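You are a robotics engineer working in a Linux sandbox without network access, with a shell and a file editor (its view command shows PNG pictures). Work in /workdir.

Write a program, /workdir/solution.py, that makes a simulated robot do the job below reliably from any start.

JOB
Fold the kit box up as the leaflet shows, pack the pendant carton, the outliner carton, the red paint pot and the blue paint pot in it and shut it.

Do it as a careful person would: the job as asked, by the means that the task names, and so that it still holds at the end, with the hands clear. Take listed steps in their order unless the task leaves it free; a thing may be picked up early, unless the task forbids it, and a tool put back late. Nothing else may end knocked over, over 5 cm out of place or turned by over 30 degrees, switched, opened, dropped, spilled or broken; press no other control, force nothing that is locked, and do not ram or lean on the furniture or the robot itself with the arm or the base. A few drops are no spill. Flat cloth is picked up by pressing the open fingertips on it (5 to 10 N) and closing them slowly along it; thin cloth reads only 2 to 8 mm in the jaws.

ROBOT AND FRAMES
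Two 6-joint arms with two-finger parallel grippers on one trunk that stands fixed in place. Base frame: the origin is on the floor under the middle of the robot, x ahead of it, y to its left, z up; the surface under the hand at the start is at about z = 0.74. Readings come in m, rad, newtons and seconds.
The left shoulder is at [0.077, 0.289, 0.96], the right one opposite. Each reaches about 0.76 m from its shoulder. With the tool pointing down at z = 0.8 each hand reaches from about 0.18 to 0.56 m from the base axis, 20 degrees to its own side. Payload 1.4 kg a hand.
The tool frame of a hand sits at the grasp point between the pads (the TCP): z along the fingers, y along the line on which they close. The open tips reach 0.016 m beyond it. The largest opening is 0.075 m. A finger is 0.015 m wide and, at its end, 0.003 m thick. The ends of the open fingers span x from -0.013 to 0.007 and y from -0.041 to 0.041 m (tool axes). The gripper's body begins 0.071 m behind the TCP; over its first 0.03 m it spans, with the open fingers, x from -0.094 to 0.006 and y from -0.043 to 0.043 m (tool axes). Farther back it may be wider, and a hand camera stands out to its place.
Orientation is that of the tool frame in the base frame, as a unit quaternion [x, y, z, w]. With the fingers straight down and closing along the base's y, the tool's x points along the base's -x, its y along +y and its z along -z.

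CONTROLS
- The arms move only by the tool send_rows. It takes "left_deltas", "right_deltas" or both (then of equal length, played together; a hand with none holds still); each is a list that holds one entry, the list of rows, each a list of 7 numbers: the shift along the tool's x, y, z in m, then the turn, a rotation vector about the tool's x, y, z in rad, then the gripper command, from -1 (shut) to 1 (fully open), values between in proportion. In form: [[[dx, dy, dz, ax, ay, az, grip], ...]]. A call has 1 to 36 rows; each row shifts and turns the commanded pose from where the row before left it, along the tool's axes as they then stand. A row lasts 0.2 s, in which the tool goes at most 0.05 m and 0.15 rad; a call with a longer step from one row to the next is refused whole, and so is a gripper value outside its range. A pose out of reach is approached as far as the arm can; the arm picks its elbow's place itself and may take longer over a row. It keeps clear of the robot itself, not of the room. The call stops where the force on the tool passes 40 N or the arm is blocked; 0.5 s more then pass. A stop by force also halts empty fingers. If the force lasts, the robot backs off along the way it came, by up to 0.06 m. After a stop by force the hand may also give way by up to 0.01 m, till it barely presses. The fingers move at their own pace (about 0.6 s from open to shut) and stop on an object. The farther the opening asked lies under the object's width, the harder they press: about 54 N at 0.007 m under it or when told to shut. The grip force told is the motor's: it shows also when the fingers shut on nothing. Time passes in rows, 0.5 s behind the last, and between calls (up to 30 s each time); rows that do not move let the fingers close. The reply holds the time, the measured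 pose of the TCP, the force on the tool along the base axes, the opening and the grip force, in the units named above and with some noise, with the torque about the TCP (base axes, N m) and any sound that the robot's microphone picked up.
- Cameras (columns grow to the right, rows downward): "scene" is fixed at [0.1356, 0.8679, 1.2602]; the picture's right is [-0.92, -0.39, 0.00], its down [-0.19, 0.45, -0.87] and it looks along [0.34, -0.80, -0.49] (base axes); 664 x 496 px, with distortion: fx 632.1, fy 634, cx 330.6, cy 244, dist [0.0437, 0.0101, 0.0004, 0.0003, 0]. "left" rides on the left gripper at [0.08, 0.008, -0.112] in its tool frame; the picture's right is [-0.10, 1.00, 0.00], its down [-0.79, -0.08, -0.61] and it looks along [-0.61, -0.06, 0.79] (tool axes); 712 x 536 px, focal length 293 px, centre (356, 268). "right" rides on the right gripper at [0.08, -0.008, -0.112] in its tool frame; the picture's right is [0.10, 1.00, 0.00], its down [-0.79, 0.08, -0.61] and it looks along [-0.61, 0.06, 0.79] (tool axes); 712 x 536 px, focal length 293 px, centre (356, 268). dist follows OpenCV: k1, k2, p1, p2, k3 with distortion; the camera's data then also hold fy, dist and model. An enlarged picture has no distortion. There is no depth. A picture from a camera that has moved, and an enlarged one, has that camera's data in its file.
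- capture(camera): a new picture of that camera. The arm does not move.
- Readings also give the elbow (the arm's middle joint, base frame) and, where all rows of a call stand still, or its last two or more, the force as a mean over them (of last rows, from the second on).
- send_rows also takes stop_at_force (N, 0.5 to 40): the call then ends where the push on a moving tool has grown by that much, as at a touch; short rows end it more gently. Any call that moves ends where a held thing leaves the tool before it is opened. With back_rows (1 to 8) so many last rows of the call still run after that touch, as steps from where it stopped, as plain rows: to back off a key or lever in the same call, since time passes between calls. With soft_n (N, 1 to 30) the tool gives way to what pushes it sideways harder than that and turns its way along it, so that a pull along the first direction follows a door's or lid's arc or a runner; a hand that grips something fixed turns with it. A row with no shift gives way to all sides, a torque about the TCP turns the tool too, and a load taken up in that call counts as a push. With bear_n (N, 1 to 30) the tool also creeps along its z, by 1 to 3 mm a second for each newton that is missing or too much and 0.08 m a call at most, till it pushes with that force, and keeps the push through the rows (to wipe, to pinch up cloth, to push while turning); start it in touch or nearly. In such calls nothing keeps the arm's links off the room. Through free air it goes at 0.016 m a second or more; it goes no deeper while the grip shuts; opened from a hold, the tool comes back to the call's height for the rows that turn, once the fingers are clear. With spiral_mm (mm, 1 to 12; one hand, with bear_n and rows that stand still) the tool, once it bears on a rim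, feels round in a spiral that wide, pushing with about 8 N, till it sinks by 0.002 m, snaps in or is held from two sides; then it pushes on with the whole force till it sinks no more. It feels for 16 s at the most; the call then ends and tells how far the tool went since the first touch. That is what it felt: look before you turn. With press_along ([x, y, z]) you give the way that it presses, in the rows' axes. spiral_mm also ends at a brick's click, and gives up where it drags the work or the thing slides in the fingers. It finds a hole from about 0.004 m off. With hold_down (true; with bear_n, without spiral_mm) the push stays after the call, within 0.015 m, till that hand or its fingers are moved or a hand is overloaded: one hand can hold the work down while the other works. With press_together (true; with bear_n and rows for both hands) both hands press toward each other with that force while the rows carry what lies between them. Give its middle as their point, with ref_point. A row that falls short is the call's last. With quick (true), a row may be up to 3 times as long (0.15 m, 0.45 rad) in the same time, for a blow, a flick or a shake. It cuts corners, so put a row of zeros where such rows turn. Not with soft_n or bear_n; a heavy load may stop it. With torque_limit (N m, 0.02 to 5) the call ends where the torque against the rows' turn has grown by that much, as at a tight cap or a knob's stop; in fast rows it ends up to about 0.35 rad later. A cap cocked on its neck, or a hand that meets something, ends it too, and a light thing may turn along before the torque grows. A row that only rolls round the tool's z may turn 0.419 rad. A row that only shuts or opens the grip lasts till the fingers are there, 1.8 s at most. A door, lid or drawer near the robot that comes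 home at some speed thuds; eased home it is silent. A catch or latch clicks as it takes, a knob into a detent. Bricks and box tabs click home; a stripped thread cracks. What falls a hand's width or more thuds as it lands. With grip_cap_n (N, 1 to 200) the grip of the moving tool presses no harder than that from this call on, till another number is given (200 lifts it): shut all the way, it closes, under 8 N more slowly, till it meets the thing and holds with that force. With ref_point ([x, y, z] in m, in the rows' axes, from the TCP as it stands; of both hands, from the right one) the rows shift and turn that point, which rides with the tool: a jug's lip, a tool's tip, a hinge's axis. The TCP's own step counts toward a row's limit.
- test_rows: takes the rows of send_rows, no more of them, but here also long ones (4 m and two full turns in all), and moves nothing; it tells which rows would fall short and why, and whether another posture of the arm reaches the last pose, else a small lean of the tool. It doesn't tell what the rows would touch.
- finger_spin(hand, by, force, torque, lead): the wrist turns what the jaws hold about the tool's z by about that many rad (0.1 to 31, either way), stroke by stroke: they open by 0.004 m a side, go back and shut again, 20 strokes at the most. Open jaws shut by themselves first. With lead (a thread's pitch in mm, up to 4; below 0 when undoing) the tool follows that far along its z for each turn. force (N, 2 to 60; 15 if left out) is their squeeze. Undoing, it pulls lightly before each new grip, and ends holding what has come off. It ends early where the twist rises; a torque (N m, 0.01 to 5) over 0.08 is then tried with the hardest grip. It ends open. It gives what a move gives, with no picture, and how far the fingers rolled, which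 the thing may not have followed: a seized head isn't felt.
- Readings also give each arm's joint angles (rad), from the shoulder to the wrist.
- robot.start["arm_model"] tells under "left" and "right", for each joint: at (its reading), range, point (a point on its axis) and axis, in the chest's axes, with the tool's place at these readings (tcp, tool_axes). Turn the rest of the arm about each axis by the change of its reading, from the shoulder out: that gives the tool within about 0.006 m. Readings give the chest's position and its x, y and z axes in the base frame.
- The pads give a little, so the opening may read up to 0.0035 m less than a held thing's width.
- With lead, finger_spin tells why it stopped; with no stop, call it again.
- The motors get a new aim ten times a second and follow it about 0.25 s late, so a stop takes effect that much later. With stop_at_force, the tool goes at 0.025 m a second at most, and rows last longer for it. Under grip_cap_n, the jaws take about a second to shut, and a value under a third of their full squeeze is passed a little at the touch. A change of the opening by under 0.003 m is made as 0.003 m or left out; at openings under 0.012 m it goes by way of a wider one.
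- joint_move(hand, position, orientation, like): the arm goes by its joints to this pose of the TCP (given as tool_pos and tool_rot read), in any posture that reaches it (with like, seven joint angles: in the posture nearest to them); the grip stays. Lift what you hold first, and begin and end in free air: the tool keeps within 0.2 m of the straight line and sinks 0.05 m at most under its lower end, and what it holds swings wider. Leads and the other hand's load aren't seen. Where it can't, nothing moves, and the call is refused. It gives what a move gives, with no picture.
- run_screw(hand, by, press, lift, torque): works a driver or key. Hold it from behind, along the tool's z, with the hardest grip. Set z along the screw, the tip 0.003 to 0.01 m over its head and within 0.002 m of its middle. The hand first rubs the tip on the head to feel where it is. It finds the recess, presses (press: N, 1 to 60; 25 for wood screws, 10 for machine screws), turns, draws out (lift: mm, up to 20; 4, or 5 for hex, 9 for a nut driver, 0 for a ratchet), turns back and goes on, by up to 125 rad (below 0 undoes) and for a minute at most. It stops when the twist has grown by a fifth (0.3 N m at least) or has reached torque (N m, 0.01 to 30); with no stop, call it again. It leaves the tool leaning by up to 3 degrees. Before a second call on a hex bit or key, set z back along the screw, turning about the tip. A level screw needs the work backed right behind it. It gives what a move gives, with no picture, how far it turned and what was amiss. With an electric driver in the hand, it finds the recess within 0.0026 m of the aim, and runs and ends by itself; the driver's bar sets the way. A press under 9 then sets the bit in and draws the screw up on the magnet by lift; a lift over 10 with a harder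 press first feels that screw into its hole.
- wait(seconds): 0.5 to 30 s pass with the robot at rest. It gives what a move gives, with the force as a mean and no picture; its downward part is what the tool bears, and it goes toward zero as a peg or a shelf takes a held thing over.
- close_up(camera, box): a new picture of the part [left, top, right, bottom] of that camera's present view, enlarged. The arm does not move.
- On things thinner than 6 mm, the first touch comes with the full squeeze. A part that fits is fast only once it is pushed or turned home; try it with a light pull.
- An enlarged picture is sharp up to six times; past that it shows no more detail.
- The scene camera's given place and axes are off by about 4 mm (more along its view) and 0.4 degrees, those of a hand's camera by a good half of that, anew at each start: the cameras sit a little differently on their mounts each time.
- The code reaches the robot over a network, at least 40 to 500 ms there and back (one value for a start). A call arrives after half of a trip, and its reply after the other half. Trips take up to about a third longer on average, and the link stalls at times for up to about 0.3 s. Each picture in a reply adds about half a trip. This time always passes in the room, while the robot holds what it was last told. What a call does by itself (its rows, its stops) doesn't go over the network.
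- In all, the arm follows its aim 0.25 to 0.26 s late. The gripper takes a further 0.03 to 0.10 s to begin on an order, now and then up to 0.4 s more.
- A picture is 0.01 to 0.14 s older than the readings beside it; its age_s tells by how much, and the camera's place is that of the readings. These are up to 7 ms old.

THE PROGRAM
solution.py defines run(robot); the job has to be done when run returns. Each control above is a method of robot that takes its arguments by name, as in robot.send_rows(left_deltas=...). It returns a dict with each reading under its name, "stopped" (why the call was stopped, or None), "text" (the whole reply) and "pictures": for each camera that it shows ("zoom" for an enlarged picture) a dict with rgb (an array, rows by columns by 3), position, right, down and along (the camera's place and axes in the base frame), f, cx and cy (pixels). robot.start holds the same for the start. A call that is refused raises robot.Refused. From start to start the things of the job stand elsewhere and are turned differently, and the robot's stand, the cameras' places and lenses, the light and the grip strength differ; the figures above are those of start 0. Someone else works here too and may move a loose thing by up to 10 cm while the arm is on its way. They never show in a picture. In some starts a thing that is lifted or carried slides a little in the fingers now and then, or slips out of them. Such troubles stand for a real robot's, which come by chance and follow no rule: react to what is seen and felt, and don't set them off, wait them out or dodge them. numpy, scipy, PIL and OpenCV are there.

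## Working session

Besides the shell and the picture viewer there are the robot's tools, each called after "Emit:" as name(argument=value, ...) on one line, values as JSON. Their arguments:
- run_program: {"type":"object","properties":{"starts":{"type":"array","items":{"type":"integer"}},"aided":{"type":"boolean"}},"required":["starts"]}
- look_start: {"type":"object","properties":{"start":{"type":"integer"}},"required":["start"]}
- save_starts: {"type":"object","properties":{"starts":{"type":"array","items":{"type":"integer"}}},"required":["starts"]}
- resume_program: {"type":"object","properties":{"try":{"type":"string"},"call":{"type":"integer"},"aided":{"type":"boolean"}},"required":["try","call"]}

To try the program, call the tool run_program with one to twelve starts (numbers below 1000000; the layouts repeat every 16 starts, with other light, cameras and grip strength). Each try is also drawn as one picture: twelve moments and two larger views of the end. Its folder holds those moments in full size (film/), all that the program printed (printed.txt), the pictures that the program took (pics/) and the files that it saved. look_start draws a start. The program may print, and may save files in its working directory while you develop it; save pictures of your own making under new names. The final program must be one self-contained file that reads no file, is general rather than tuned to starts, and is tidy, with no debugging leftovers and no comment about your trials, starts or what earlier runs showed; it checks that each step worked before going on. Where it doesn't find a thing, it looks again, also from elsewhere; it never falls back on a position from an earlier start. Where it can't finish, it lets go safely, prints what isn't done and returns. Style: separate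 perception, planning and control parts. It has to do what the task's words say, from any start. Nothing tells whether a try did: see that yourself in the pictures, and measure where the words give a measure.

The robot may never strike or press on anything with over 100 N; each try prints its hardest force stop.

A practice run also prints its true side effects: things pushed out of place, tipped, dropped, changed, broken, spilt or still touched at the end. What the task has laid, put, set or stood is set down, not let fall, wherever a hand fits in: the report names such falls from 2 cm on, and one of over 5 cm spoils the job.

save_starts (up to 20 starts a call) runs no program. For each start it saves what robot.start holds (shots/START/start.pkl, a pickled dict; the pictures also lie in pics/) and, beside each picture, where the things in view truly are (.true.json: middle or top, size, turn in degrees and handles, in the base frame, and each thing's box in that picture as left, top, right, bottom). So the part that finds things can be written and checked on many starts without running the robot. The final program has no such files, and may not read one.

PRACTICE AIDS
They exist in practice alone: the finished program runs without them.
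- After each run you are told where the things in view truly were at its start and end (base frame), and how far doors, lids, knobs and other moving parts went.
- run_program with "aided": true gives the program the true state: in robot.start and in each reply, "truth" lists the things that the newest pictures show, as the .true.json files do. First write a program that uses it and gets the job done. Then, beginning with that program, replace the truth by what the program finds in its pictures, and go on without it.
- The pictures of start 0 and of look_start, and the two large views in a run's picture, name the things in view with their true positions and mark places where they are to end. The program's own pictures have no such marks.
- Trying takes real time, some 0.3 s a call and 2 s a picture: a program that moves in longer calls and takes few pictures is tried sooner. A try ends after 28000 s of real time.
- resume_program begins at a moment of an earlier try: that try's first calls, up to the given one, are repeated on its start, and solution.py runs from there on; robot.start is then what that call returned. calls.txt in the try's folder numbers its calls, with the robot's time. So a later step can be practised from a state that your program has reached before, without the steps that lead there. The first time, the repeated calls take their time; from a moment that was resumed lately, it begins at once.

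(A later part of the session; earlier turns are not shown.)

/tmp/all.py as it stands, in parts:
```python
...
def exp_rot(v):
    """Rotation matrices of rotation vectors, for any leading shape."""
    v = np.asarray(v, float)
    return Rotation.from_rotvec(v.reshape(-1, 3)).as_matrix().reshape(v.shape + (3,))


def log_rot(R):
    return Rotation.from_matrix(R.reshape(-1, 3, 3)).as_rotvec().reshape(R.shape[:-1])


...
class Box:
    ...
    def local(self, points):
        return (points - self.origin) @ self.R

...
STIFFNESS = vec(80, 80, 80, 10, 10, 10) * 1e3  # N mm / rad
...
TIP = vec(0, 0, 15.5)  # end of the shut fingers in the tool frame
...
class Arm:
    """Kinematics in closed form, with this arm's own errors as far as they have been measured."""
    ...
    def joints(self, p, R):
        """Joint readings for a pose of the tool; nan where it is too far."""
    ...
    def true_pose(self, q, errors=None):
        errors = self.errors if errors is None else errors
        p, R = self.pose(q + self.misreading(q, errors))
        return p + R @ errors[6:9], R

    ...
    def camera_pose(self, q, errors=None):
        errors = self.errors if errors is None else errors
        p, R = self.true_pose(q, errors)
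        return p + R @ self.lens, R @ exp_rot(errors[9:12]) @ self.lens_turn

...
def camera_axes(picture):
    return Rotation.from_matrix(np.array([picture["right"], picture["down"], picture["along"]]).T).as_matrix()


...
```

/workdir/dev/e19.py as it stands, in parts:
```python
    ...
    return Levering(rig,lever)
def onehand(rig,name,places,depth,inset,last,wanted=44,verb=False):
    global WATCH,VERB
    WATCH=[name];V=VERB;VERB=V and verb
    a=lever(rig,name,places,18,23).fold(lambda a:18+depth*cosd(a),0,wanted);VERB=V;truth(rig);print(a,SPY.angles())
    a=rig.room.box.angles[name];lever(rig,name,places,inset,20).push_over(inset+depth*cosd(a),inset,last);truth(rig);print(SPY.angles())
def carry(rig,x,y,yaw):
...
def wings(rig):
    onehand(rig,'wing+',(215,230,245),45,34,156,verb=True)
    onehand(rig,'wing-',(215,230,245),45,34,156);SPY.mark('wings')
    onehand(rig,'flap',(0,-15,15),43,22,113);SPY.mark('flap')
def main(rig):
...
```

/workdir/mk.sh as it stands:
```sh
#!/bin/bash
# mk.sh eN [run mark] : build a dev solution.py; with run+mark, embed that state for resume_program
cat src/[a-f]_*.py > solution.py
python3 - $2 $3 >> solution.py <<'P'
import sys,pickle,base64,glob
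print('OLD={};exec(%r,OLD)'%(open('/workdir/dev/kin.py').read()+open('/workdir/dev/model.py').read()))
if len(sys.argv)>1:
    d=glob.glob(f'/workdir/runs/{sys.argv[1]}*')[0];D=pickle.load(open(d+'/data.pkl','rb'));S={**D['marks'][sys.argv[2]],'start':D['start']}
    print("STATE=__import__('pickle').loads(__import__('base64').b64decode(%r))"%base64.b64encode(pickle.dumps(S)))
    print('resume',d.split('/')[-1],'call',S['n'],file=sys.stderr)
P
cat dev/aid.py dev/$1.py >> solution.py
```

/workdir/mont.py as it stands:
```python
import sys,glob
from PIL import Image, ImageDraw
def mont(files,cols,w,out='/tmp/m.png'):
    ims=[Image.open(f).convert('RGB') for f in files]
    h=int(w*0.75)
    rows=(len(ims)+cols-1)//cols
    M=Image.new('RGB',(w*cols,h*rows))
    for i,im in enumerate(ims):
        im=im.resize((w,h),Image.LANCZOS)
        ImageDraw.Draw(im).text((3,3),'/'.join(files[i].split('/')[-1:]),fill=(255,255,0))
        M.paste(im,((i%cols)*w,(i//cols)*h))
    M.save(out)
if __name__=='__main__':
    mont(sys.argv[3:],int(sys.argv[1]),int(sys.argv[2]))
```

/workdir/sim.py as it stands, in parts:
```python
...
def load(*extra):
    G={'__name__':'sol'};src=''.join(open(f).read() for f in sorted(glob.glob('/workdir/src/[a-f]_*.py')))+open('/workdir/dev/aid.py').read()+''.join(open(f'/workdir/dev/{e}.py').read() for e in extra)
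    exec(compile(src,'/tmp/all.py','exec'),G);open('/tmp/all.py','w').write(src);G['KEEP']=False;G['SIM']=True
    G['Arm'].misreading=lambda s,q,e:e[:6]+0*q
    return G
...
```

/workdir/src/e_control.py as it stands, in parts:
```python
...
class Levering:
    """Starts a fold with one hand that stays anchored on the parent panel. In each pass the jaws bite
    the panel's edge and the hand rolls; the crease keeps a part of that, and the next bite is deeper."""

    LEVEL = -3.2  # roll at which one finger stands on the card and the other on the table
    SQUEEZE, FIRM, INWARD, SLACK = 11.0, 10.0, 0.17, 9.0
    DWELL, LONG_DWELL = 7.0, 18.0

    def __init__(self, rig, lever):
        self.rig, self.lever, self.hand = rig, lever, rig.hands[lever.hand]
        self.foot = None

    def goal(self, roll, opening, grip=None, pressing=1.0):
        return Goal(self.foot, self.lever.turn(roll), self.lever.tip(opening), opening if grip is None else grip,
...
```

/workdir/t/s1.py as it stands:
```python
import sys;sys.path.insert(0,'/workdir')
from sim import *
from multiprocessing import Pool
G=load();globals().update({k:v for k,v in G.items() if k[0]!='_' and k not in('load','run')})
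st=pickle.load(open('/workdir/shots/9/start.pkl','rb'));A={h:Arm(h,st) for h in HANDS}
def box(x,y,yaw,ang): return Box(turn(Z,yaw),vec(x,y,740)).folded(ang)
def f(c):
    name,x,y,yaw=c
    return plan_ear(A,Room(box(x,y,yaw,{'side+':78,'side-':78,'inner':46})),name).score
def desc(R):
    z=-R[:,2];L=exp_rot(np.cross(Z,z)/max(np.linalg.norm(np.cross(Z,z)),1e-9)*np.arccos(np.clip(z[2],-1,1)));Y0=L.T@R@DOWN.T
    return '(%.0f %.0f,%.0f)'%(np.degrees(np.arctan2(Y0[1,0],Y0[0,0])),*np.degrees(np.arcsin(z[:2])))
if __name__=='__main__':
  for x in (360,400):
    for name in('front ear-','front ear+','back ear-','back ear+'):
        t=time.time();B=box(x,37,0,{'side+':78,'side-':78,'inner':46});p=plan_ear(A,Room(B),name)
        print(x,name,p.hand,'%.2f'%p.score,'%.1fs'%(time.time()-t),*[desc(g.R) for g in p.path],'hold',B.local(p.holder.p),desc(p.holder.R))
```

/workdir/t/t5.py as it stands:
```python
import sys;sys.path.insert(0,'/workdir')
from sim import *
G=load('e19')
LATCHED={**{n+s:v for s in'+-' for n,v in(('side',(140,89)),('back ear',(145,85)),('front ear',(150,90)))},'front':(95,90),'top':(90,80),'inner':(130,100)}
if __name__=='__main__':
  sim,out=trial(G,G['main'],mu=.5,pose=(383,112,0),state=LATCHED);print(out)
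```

```bash
cd /workdir && sed -i 's/11.0, 10.0, 0.17, 9.0/8.0, 9.0, 0.2, 9.0/' src/e_control.py && sed -i 's/places,18,23/places,18,24/; s/inset,20).push/inset,22).push/' dev/e19.py && python3 t/t5.py
```

```text
carry left 1.00 [77.  45.  28.5]
[375.6  19.4 740. ] -0.14469802232474982
wing+ left [ 54. 230.   3.] -1 20 30 0.69
 r-3 w64.5 f8.0 [ 2.2 -1.1 -1.5] 1
 r8 w62.8 f8.0 [ 2.6 -1.2 -1.2] 15
 r19 w60.0 f8.0 [ 3.1 -1.2 -0.6] 30
 r30 w56.4 f8.0 [ 3.6 -1.2 -0.1] 44
 r0 w71.1 f0.0 [ 1.5 -2.3 -1.5] 21
 r0 w58.6 f8.0 [ 1.6 -2.6 -1.7] 24
 r10 w55.3 f8.0 [ 2.2 -2.3 -1. ] 39
 r20 w51.2 f8.0 [ 2.6 -2.3 -0.5] 55
 r30 w46.4 f8.0 [ 2.8 -2.3 -0. ] 70
 r0 w65.3 f0.0 [ 1.5 -2.9 -1.5] 38
 r0 w44.5 f0.0 [ 1.2 -3.  -1.7] 51
 r0 w33.5 f0.3 [ 0.9 -3.  -1.7] 68
 r0 w40.5 f0.2 [ 0.3 -3.4 -1.7] 59
33.6 be+=76 be-=76 front=89 fe+=90 fe-=90 inner=102 s+=89 s-=89 top=75 w+=40
wing+ left [ 38. 230.   3.] -1 20 36 1.18
 r2 w69.0 f8.0 [-0.4 -0.8  0. ] 42
 r9 w54.9 f0.0 [-0.5 -0.6  0.4] 72
 r16 w44.5 f0.0 [-1.  -0.6  0.7] 91
 r22 w34.1 f0.0 [-1.4 -0.6  1.1] 110
 r29 w24.1 f0.0 [-1.5 -0.6  1.4] 137
 r36 w13.6 f0.0 [-1.5 -0.5  1.7] 158
 r36 w13.6 f0.0 [-1.6 -0.5  1.7] 158
be+=75 be-=75 front=89 fe+=90 fe-=90 inner=103 s+=89 s-=89 top=74 w+=94
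wing- left [-54. 215.   3.] 1 -10 36 1.46
40.8 be+=74 be-=74 front=89 fe+=90 fe-=90 inner=103 s+=89 s-=89 top=74 w+=90 w-=52
wing- left [-38. 215.   3.] 1 10 42 1.53
 r2 w50.4 f0.0 [-0.6  0.  -0.2] 73
 r10 w49.1 f0.0 [ 0.4 -0.1  0.3] 83
 r18 w39.9 f0.0 [ 1.1 -0.2  0.6] 101
 r26 w31.1 f0.0 [ 1.4 -0.2  0.8] 120
 r34 w21.8 f0.0 [ 1.8 -0.2  1.1] 143
 r42 w12.6 f0.0 [ 2.1 -0.2  1.3] 159
 r42 w12.6 f0.0 [ 2.3 -0.2  1.3] 159
be+=74 be-=74 front=89 fe+=90 fe-=90 inner=103 s+=89 s-=89 top=74 w+=89 w-=95
mark wings 113 t=105
flap left [  0. 270.   3.] -1 -20 42 1.48
31.500000000000007 be+=73 be-=73 flap=22 front=89 fe+=90 fe-=90 inner=103 s+=89 s-=89 top=74 w+=87 w-=92
flap left [ -0. 266.   3.] -1 -20 42 1.52
 r2 w62.2 f8.0 [-1.5  0.1 -0.2] 24
 r10 w58.8 f9.0 [-1.2  0.5  0.2] 39
 r18 w54.2 f9.0 [-1.   1.   0.6] 54
 r26 w40.3 f9.0 [-2.2  8.3  1.1] 60
 r34 w36.1 f9.0 [-2.1  8.1  1.2] 66
 r42 w35.2 f9.0 [-1.3  6.   1.3] 77
 r42 w34.8 f9.0 [-1.4  5.8  1.3] 78
be+=73 be-=73 flap=44 front=89 fe+=90 fe-=90 inner=103 s+=89 s-=89 top=74 w+=86 w-=90
mark flap 150 t=143
None
```

```bash
cd /workdir && sed -i "s/onehand(rig,'flap',(0,-15,15),43,22,113)/onehand(rig,'flap',(0,-15,15),43,30,113,verb=True)/; s/wanted=44/wanted=38/" dev/e19.py && ./mk.sh e19 039 latched
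```

```text
resume 039_start9 call 419
```

Emit:
resume_program(try="039_start9", call=419, aided=true)

```text
start 9: the program ran to its end; ended at 1002 s after 158 calls; force stops 0; side effects: none; picture: runs/040_start9/film.png
truly, at the start (base frame, m): kit box middle [0.352, 0.036, 0.741], turned 2.0 degrees; pendant carton middle [0.513, -0.124, 0.75], turned -108.0 degrees; kit box inside top [0.352, 0.038, 0.743], turned 2.0 degrees; outliner carton middle [0.46, -0.248, 0.75], turned 120.0 degrees; red paint pot middle [0.482, -0.34, 0.752], turned 46.0 degrees; blue paint pot middle [0.301, -0.224, 0.752], turned -71.0 degrees; kit box left side middle [0.249, 0.033, 0.741], turned to -0.0 degrees (shut 90.0, open 0.0); kit box left front ear middle [0.252, -0.075, 0.741], turned to -0.0 degrees (shut 90.0, open 0.0); kit box front wall middle [0.355, -0.072, 0.741], turned to -0.0 degrees (shut 90.0, open 0.0); kit box left back ear middle [0.246, 0.14, 0.741], turned to 0.0 degrees (shut 90.0, open 0.0); kit box back wall middle [0.348, 0.144, 0.741], turned to -0.0 degrees (shut 90.0, open 0.0); kit box wall top middle [0.356, -0.102, 0.741], turned to -0.0 degrees (shut 90.0, open 0.0); kit box inner wall middle [0.357, -0.132, 0.741], turned to -0.0 degrees (shut 90.0, open 0.0); kit box right side middle [0.455, 0.039, 0.741], turned to -0.0 degrees (shut 90.0, open 0.0); kit box right front ear middle [0.458, -0.068, 0.741], turned to -0.0 degrees (shut 90.0, open 0.0); kit box right back ear middle [0.451, 0.147, 0.741], turned to 0.0 degrees (shut 90.0, open 0.0)
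truly, at the end (base frame, m): kit box middle [0.354, 0.0, 0.742], turned -3.0 degrees; pendant carton middle [0.513, -0.124, 0.75], turned -108.0 degrees; kit box inside top [0.354, 0.001, 0.743], turned -3.0 degrees; outliner carton middle [0.46, -0.248, 0.75], turned 120.0 degrees; red paint pot middle [0.482, -0.34, 0.752], turned 46.0 degrees; blue paint pot middle [0.301, -0.224, 0.752], turned -71.0 degrees; kit box lid flap middle [0.369, 0.292, 0.763], turned to 75.3 degrees (shut 90.0, open 0.0); kit box lid middle [0.365, 0.211, 0.741], turned to 0.0 degrees (shut 90.0, open 0.0); kit box left lid wing middle [0.294, 0.218, 0.762], turned to 93.3 degrees (shut 90.0, open 0.0); kit box right lid wing middle [0.458, 0.209, 0.742], turned to 0.3 degrees (shut 90.0, open 0.0); kit box back wall middle [0.36, 0.108, 0.741], turned to -0.0 degrees (shut 90.0, open 0.0); kit box right back ear middle [0.409, 0.087, 0.769], turned to 65.0 degrees (shut 90.0, open 0.0); kit box left back ear middle [0.309, 0.09, 0.769], turned to 71.0 degrees (shut 90.0, open 0.0); kit box left side middle [0.277, 0.004, 0.768], turned to 88.7 degrees (shut 90.0, open 0.0); kit box right side middle [0.431, -0.004, 0.768], turned to 88.6 degrees (shut 90.0, open 0.0); kit box left front ear middle [0.302, -0.076, 0.769], turned to 89.6 degrees (shut 90.0, open 0.0)
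truly, parts that move: kit box left side turns from 90 (shut) to 0 (open) degrees: -0 at the start, -0 to 88.9 on the way, 88.7 at the end; kit box left front ear turns from 90 (shut) to 0 (open) degrees: -0 at the start, -0 to 90 on the way, 89.6 at the end; kit box front wall turns from 90 (shut) to 0 (open) degrees: -0 at the start, -0 to 90.5 on the way, 89.6 at the end; kit box left back ear turns from 90 (shut) to 0 (open) degrees: 0 at the start, 0 to 71.4 on the way, 71 at the end; kit box back wall turns from 90 (shut) to 0 (open) degrees: -0 at the start, -0.9 to 0.1 on the way, -0 at the end; kit box wall top turns from 90 (shut) to 0 (open) degrees: -0 at the start, -0 to 80.7 on the way, 78.8 at the end; kit box inner wall turns from 90 (shut) to 0 (open) degrees: -0 at the start, -0 to 121.2 on the way, 100.2 at the end; kit box right side turns from 90 (shut) to 0 (open) degrees: -0 at the start, -0 to 88.9 on the way, 88.6 at the end
carry left 1.00 [77.  45.  28.5]
[377.  19. 740.] 0.0
wing+ left [ 54.  230.    3.1] -1 20 30 0.71
 r-3 w59.4 f0.2 [-0.1 -3.9 -5.8] 0
 r-3 w56.3 f11.7 [-0.7 -3.1 -5.8] 0
 r8 w55.8 f8.2 [-9.4 -5.3 -6.1] 11
 r19 w45.5 f0.0 [-14.4  -6.8  -5.3] 0
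 r0 w62.8 f0.0 [-16.2  -5.9  -5.5] 0
14.200000000000003 be+=65 be-=71 fe+=90 s+=89 s-=89
wing+ left [ 38. 230.   3.] -1 20 30 1.16
 r2 w67.7 f0.0 [-3.7 -1.7 -5.4] 0
 r8 w64.0 f0.0 [-5.5 -2.7 -5. ] 0
 r13 w52.6 f0.0 [-11.5  -3.6  -4.6] 0
 r19 w40.8 f0.0 [-13.8  -4.1  -4.6] 0
 r24 w28.5 f0.1 [-13.6  -4.5  -3.8] 0
 r30 w15.9 f0.0 [-13.3  -4.8  -3.7] 0
 r30 w15.9 f0.1 [-13.7  -4.7  -3.5] 0
be+=65 be-=71 fe+=90 s+=89 s-=89
wing- left [-54. 230.   3.] 1 -20 30 1.20
40.26 be+=65 be-=71 fe-=90 s+=89 s-=89 w-=37
wing- left [-38. 215.   3.] -1 10 42 1.54
 r2 w67.4 f7.9 [-5.5  4.6 -2.5] 39
 r10 w56.9 f2.2 [-7.6  4.2 -3.3] 64
 r18 w45.8 f0.0 [-8.9  3.9 -3.4] 86
 r26 w34.5 f0.1 [-11.3   3.9  -3.4] 107
 r34 w23.1 f0.1 [-12.2   3.6  -2.2] 129
 r42 w11.7 f0.2 [-14.3   3.3  -1.6] 156
 r42 w11.6 f0.0 [-13.7   3.7  -1.5] 156
be+=65 be-=71 fe-=90 inner=100 s+=89 s-=89 w-=93
mark wings 523 t=908
flap left [  0. 270.   3.] -1 0 42 1.60
 r-3 w66.1 f6.5 [-3.2 -0.2 -2.1] 0
 r12 w63.7 f10.3 [-2.7  0.2 -2. ] 21
 r27 w59.5 f7.1 [-3.6  1.6 -2. ] 42
 r42 w51.6 f8.4 [-4.1  4.6 -0.9] 59
 r0 w72.2 f0.1 [-2.4  4.  -3.1] 32
 r0 w53.8 f0.0 [-3.1  3.1 -2.7] 32
 r0 w53.1 f8.3 [-3.   3.  -2.9] 32
 r14 w47.3 f7.7 [-2.7  4.6 -2.7] 52
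 r28 w34.9 f0.0 [-3.3  6.5 -1.7] 82
 r0 w60.0 f0.1 [-1.4  4.8 -2.8] 47
37.5 be+=65 be-=71 flap=47 fe-=90 s+=89 s-=89 w-=93
flap left [  0. 258.   3.] -1 0 42 1.60
 r2 w49.6 f0.1 [-2.4 -0.8 -1.4] 70
 r10 w49.1 f0.0 [-3.8 -0.8 -2.9] 78
 r18 w45.4 f0.1 [-3.7 -0.8 -2.8] 90
 r26 w38.7 f0.1 [-3.2 -1.2 -1.9] 104
 r34 w34.4 f0.2 [-5.  -0.6 -1.7] 114
 r42 w26.9 f0.0 [-5.7 -0.4 -1.2] 128
 r42 w26.9 f0.1 [-5.4 -0.9 -1.2] 128
be+=65 be-=71 flap=75 fe-=90 s+=89 s-=89 w-=93
mark flap 577 t=1001
```

```bash
cd /workdir && ls runs/040_start9/pics/*_left.png | head -5; python3 mont.py 2 700 $(ls runs/040_start9/pics/*_left.png | head -4)
```

```text
runs/040_start9/pics/487_left.png
runs/040_start9/pics/489_left.png
runs/040_start9/pics/491_left.png
runs/040_start9/pics/493_left.png
runs/040_start9/pics/496_left.png
```

View /tmp/m.png

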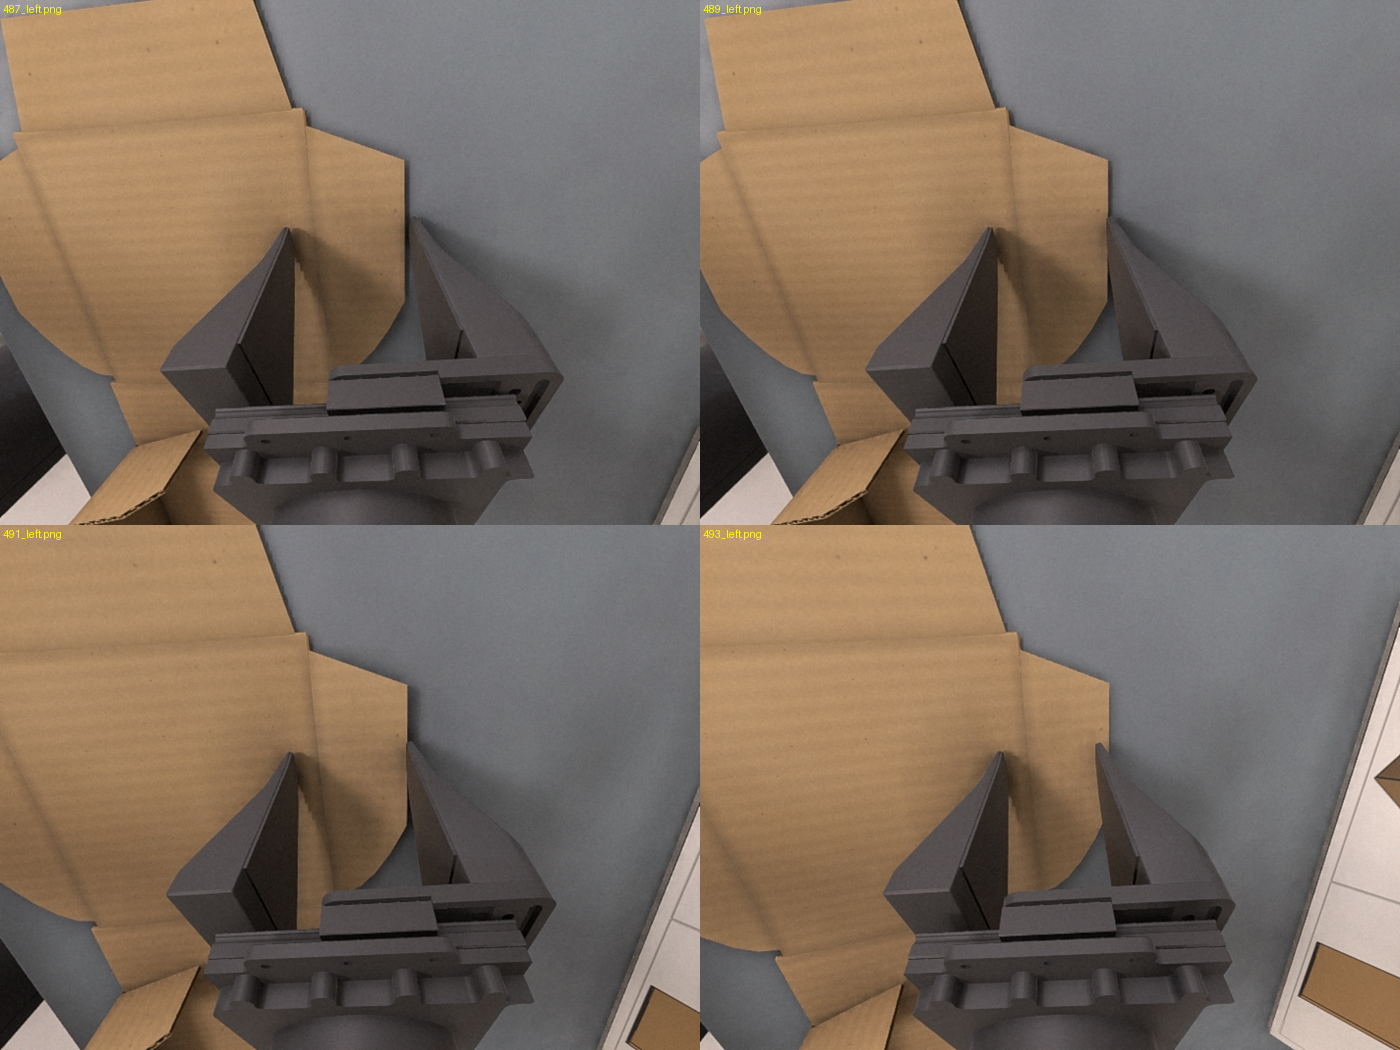

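```bash
cd /workdir && cat > t/a3.py <<'E'
from s1 import *
OLD={};exec(open('/workdir/dev/kin.py').read()+open('/workdir/dev/model.py').read(),OLD)
D=pickle.load(open(glob.glob('/workdir/runs/040*')[0]+'/data.pkl','rb'));a=Arm('left',{**D['start']});full=OLD['OUT']
for s in D['shots']:
    if s['cam']!='left': continue
    t={x['name']:x for x in s['truth']}
    if 'kit box' in t: kb=t['kit box']
    else: kb=globals().get('kb') or dict(centre=[.377,.019],yaw=0)
    B=box(kb['centre'][0]*1e3,kb['centre'][1]*1e3,kb['yaw'],{});pic=dict(s['pic']);pic['rgb']=cv2.imdecode(pic['rgb'],1);a.errors=s['errors']['left']
    R=camera_axes(pic)@a.lens_turn.T;q=a.joints(np.array(pic['position'])*1e3-R@a.lens,R);pc,C=a.camera_pose(q)
    use=['lid','back']+[n for n in('flap','wing+','wing-') if abs(s['ang'].get(n,0))<2];m=np.isin(full[2],use);OLD['OUT']=tuple(v[m] for v in full)
    Rc,tc,info=OLD['fit_flat'](pic,C.T@B.R,C.T@(B.origin-pc))
    Ct=Rc.T;pt=-Rc.T@tc;Rt=Ct@(exp_rot(a.errors[9:12])@a.lens_turn).T;p=pt-Rt@a.lens;pm,Rm=a.true_pose(q)
    tq=[l for l in D['log'] if np.abs(l[2]-q).max()<.004];F=tq[-1][4] if tq else 0*X;tau=(tq[-1][1]-q)*STIFFNESS/1e3 if tq else 0*q
    print(s['n'],info['n'],'%.2f'%info['rms'],'rot err',np.degrees(log_rot(B.R@Rt@Rm.T)),'true tip',p+Rt@TIP,'model',B.local(pm+Rm@TIP),'y slope %.1f'%np.degrees(np.arcsin(Rt[2,1])),'tau',tau,{n:round(s['ang'].get(n,0)) for n in('wing+','wing-','flap')}.values())
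E
cd t; python3 a3.py | cut -c1-220
```

```text
436 72 0.33 rot err [ 0.4 -0.7 -0. ] true tip [ 90.  227.6   2.6] model [ 86.6 229.9  -6. ] y slope -1.4 tau [ 0.  0.  0.  0.  0. -0.] dict_values([0, 0, 0])
438 69 0.43 rot err [ 0.4 -0.5  0. ] true tip [ 88.3 227.7   1.7] model [ 85.3 230.   -6.2] y slope -1.7 tau [ 0.  0.  0.  0.  0. -0.] dict_values([0, 0, 0])
440 22 0.26 rot err [-1.5 -0.5 -0.4] true tip [ 86.9 229.4   2.6] model [ 82.2 232.   -2.5] y slope 6.3 tau [ 0.  0.  0.  0.  0. -0.] dict_values([11, 0, 0])
442 43 0.38 rot err [-1.9 -1.1 -0.3] true tip [ 82.9 227.8   6.5] model [ 74.6 232.3   0.8] y slope 15.3 tau [ 0.  0.  0.  0.  0. -0.] dict_values([0, 0, 0])
445 80 0.31 rot err [ 0.4 -0.6 -0.8] true tip [ 92.  227.3   2.4] model [ 87.4 233.7  -6.5] y slope -2.0 tau [ 0.  0.  0.  0.  0. -0.] dict_values([0, 0, 0])
457 90 0.37 rot err [ 0.3 -0.6 -0.5] true tip [ 74.8 229.8   3.3] model [ 70.3 233.3  -4.1] y slope 1.0 tau [ 0.  0.  0.  0.  0. -0.] dict_values([0, 0, 0])
459 62 0.44 rot err [ 0.1 -0.9 -0.6] true tip [ 72.8 229.8   6.3] model [ 67.2 233.6  -0.3] y slope 7.1 tau [ 0.  0.  0.  0.  0. -0.] dict_values([0, 0, 0])
461 50 0.40 rot err [ 0.1 -0.5 -0.6] true tip [ 67.1 229.6   6.4] model [ 58.8 234.4   1. ] y slope 11.0 tau [ 0.  0.  0.  0.  0. -0.] dict_values([0, 0, 0])
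463 47 0.29 rot err [-0.6 -0.5 -0.5] true tip [ 61.7 229.7   6.2] model [ 52.5 234.3   1.8] y slope 15.6 tau [ 0.  0.  0.  0.  0. -0.] dict_values([0, 0, 0])
465 52 0.24 rot err [-0.  -0.4 -0.4] true tip [ 55.5 229.6   6.5] model [ 46.2 234.3   1.3] y slope 20.9 tau [ 0.  0.  0.  0.  0. -0.] dict_values([0, 0, 0])
467 56 0.25 rot err [ 0.1 -0.5 -0.2] true tip [ 49.4 229.5   5.4] model [ 39.1 234.2  -0.5] y slope 25.8 tau [ 0.  0.  0. -0.  0. -0.] dict_values([0, 0, 0])
469 56 0.25 rot err [ 0.1 -0.6 -0.3] true tip [ 49.2 229.6   5.5] model [ 39.6 234.   -0.5] y slope 26.1 tau [ 0.  0.  0. -0.  0. -0.] dict_values([0, 0, 0])
508 42 0.20 rot err [-0.7  0.4 -0.6] true tip [-74.5 203.5   2.5] model [-70.6 212.   -0.1] y slope 3.0 tau [0. 0. 0. 0. 0. 0.] dict_values([0, 39, 0])
510 47 0.25 rot err [-0.5  0.6 -0.6] true tip [-69.7 204.    6.7] model [-65.2 211.7   2.8] y slope 11.5 tau [0. 0. 0. 0. 0. 0.] dict_values([0, 64, 0])
512 37 0.23 rot err [-0.6  1.1 -0.6] true tip [-63.7 204.2   9.9] model [-59.  211.3   3.5] y slope 19.6 tau [0. 0. 0. 0. 0. 0.] dict_values([0, 86, 0])
514 34 0.24 rot err [-0.5  1.3 -0.6] true tip [-57.7 205.2  10.2] model [-53.1 210.6   2.9] y slope 27.7 tau [0. 0. 0. 0. 0. 0.] dict_values([0, 107, 0])
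516 31 0.38 rot err [-0.3  1.3 -0.5] true tip [-52.1 204.9   9.3] model [-47.8 210.6   0.4] y slope 35.7 tau [0. 0. 0. 0. 0. 0.] dict_values([0, 129, 0])
518 18 0.29 rot err [ 0.5  1.9 -0.1] true tip [-46.5 206.7   5.3] model [-43.7 210.2  -3.3] y slope 44.2 tau [0. 0. 0. 0. 0. 0.] dict_values([0, 156, 0])
520 17 0.31 rot err [ 0.7  1.9 -0.4] true tip [-46.9 208.1   4.5] model [-43.1 210.1  -3.3] y slope 44.3 tau [0. 0. 0. 0. 0. 0.] dict_values([0, 156, 0])
532 61 0.38 rot err [-0.1 -0.7 -0.6] true tip [  2.9 297.3  -2.3] model [  0.7 300.8  -5. ] y slope -1.7 tau [ 2.   3.9  4.4 -1.   0.3  0.3] dict_values([0, 93, 0])
534 27 0.27 rot err [-0.6 -0.2 -1. ] true tip [  4.  297.5   5.1] model [  0.8 298.3   2.6] y slope 11.0 tau [ 2.2  4.5  2.4 -1.  -0.5  0.6] dict_values([0, 93, 21])
536 34 0.23 rot err [-0.2  0.1 -1.1] true tip [  4.  295.2  13.2] model [  0.6 293.    8. ] y slope 25.8 tau [ 2.2  5.7  2.1 -1.6 -1.5  0.8] dict_values([0, 93, 42])
538 30 0.24 rot err [ 0.3  0.6 -1.2] true tip [  4.2 293.4  19.1] model [ -0.3 289.4  10.7] y slope 41.0 tau [ 2.6  5.4  0.7 -2.4 -2.3  1.1] dict_values([0, 93, 59])
541 23 0.35 rot err [-0.7 -0.5 -0.8] true tip [  4.2 307.6  -1.3] model [  0.8 311.5  -3.6] y slope 0.9 tau [ 1.1  5.9  3.5 -1.2 -0.   0. ] dict_values([0, 93, 32])
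543 25 0.30 rot err [-0.7 -0.4 -0.9] true tip [  4.3 298.1  -1.6] model [  1.1 300.8  -4. ] y slope 0.2 tau [ 2.4  4.5  5.3 -1.2 -0.2  0.4] dict_values([0, 93, 32])
545 25 0.32 rot err [-0.6 -0.5 -0.9] true tip [  4.3 298.1  -1.6] model [  0.7 300.8  -3.8] y slope 0.5 tau [ 2.3  4.6  5.1 -1.2 -0.2  0.4] dict_values([0, 93, 32])
547 30 0.25 rot err [-0.3 -0.1 -0.9] true tip [  4.4 297.7   5.6] model [  1.9 297.8   1.6] y slope 14.4 tau [ 2.   5.7  2.8 -1.1 -1.   0.5] dict_values([0, 93, 52])
549 28 0.22 rot err [ 0.1  0.2 -1. ] true tip [  4.4 292.9   8.9] model [  1.9 290.1   2.7] y slope 27.1 tau [ 2.6  5.4  1.8 -1.7 -1.7  0.8] dict_values([0, 93, 82])
552 23 0.32 rot err [-0.6 -0.5 -0.5] true tip [  4.7 305.6  -0.9] model [  3.3 308.   -3.9] y slope 1.3 tau [ 1.1  6.2  3.6 -1.1 -0.3  0. ] dict_values([0, 93, 47])
562 23 0.28 rot err [ 0.1 -0.6 -0.7] true tip [  1.1 277.7  -0.7] model [  0.3 279.1  -2.4] y slope 1.9 tau [ 1.4  3.1  2.5 -0.9  0.   0.2] dict_values([0, 93, 70])
564 25 0.33 rot err [-0.4 -0.4 -0.8] true tip [  1.2 277.7   2.9] model [  0.1 277.3  -0.2] y slope 9.0 tau [ 2.2  5.2  2.5 -1.1 -0.3  0.5] dict_values([0, 93, 78])
566 27 0.34 rot err [-0.2  0.  -0.9] true tip [  1.1 275.7   6.7] model [ -0.3 274.4   2.2] y slope 16.7 tau [ 2.5  5.5  1.8 -1.3 -0.8  0.6] dict_values([0, 93, 90])
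568 28 0.28 rot err [-0.1  0.2 -0.9] true tip [  1.  272.2   8.6] model [ -0.5 269.3   3.1] y slope 24.4 tau [ 2.4  5.3  1.5 -1.7 -1.3  0.7] dict_values([0, 93, 104])
570 25 0.27 rot err [ 0.2  0.4 -0.9] true tip [  1.  269.1  10.8] model [ -1.1 265.3   3.4] y slope 32.3 tau [ 2.4  5.7  0.5 -2.1 -1.7  0.8] dict_values([0, 93, 114])
572 20 0.34 rot err [ 0.7 -0.1  0. ] true tip [ -0.4 263.2  10.1] model [ -1.6 260.8   2.1] y slope 40.4 tau [ 2.3  5.7 -0.3 -2.6 -1.9  1. ] dict_values([0, 93, 128])
574 20 0.33 rot err [ 0.7 -0.2  0. ] true tip [ -0.6 263.   10.2] model [ -1.6 260.4   2.1] y slope 40.6 tau [0. 0. 0. 0. 0. 0.] dict_values([0, 93, 128])
```

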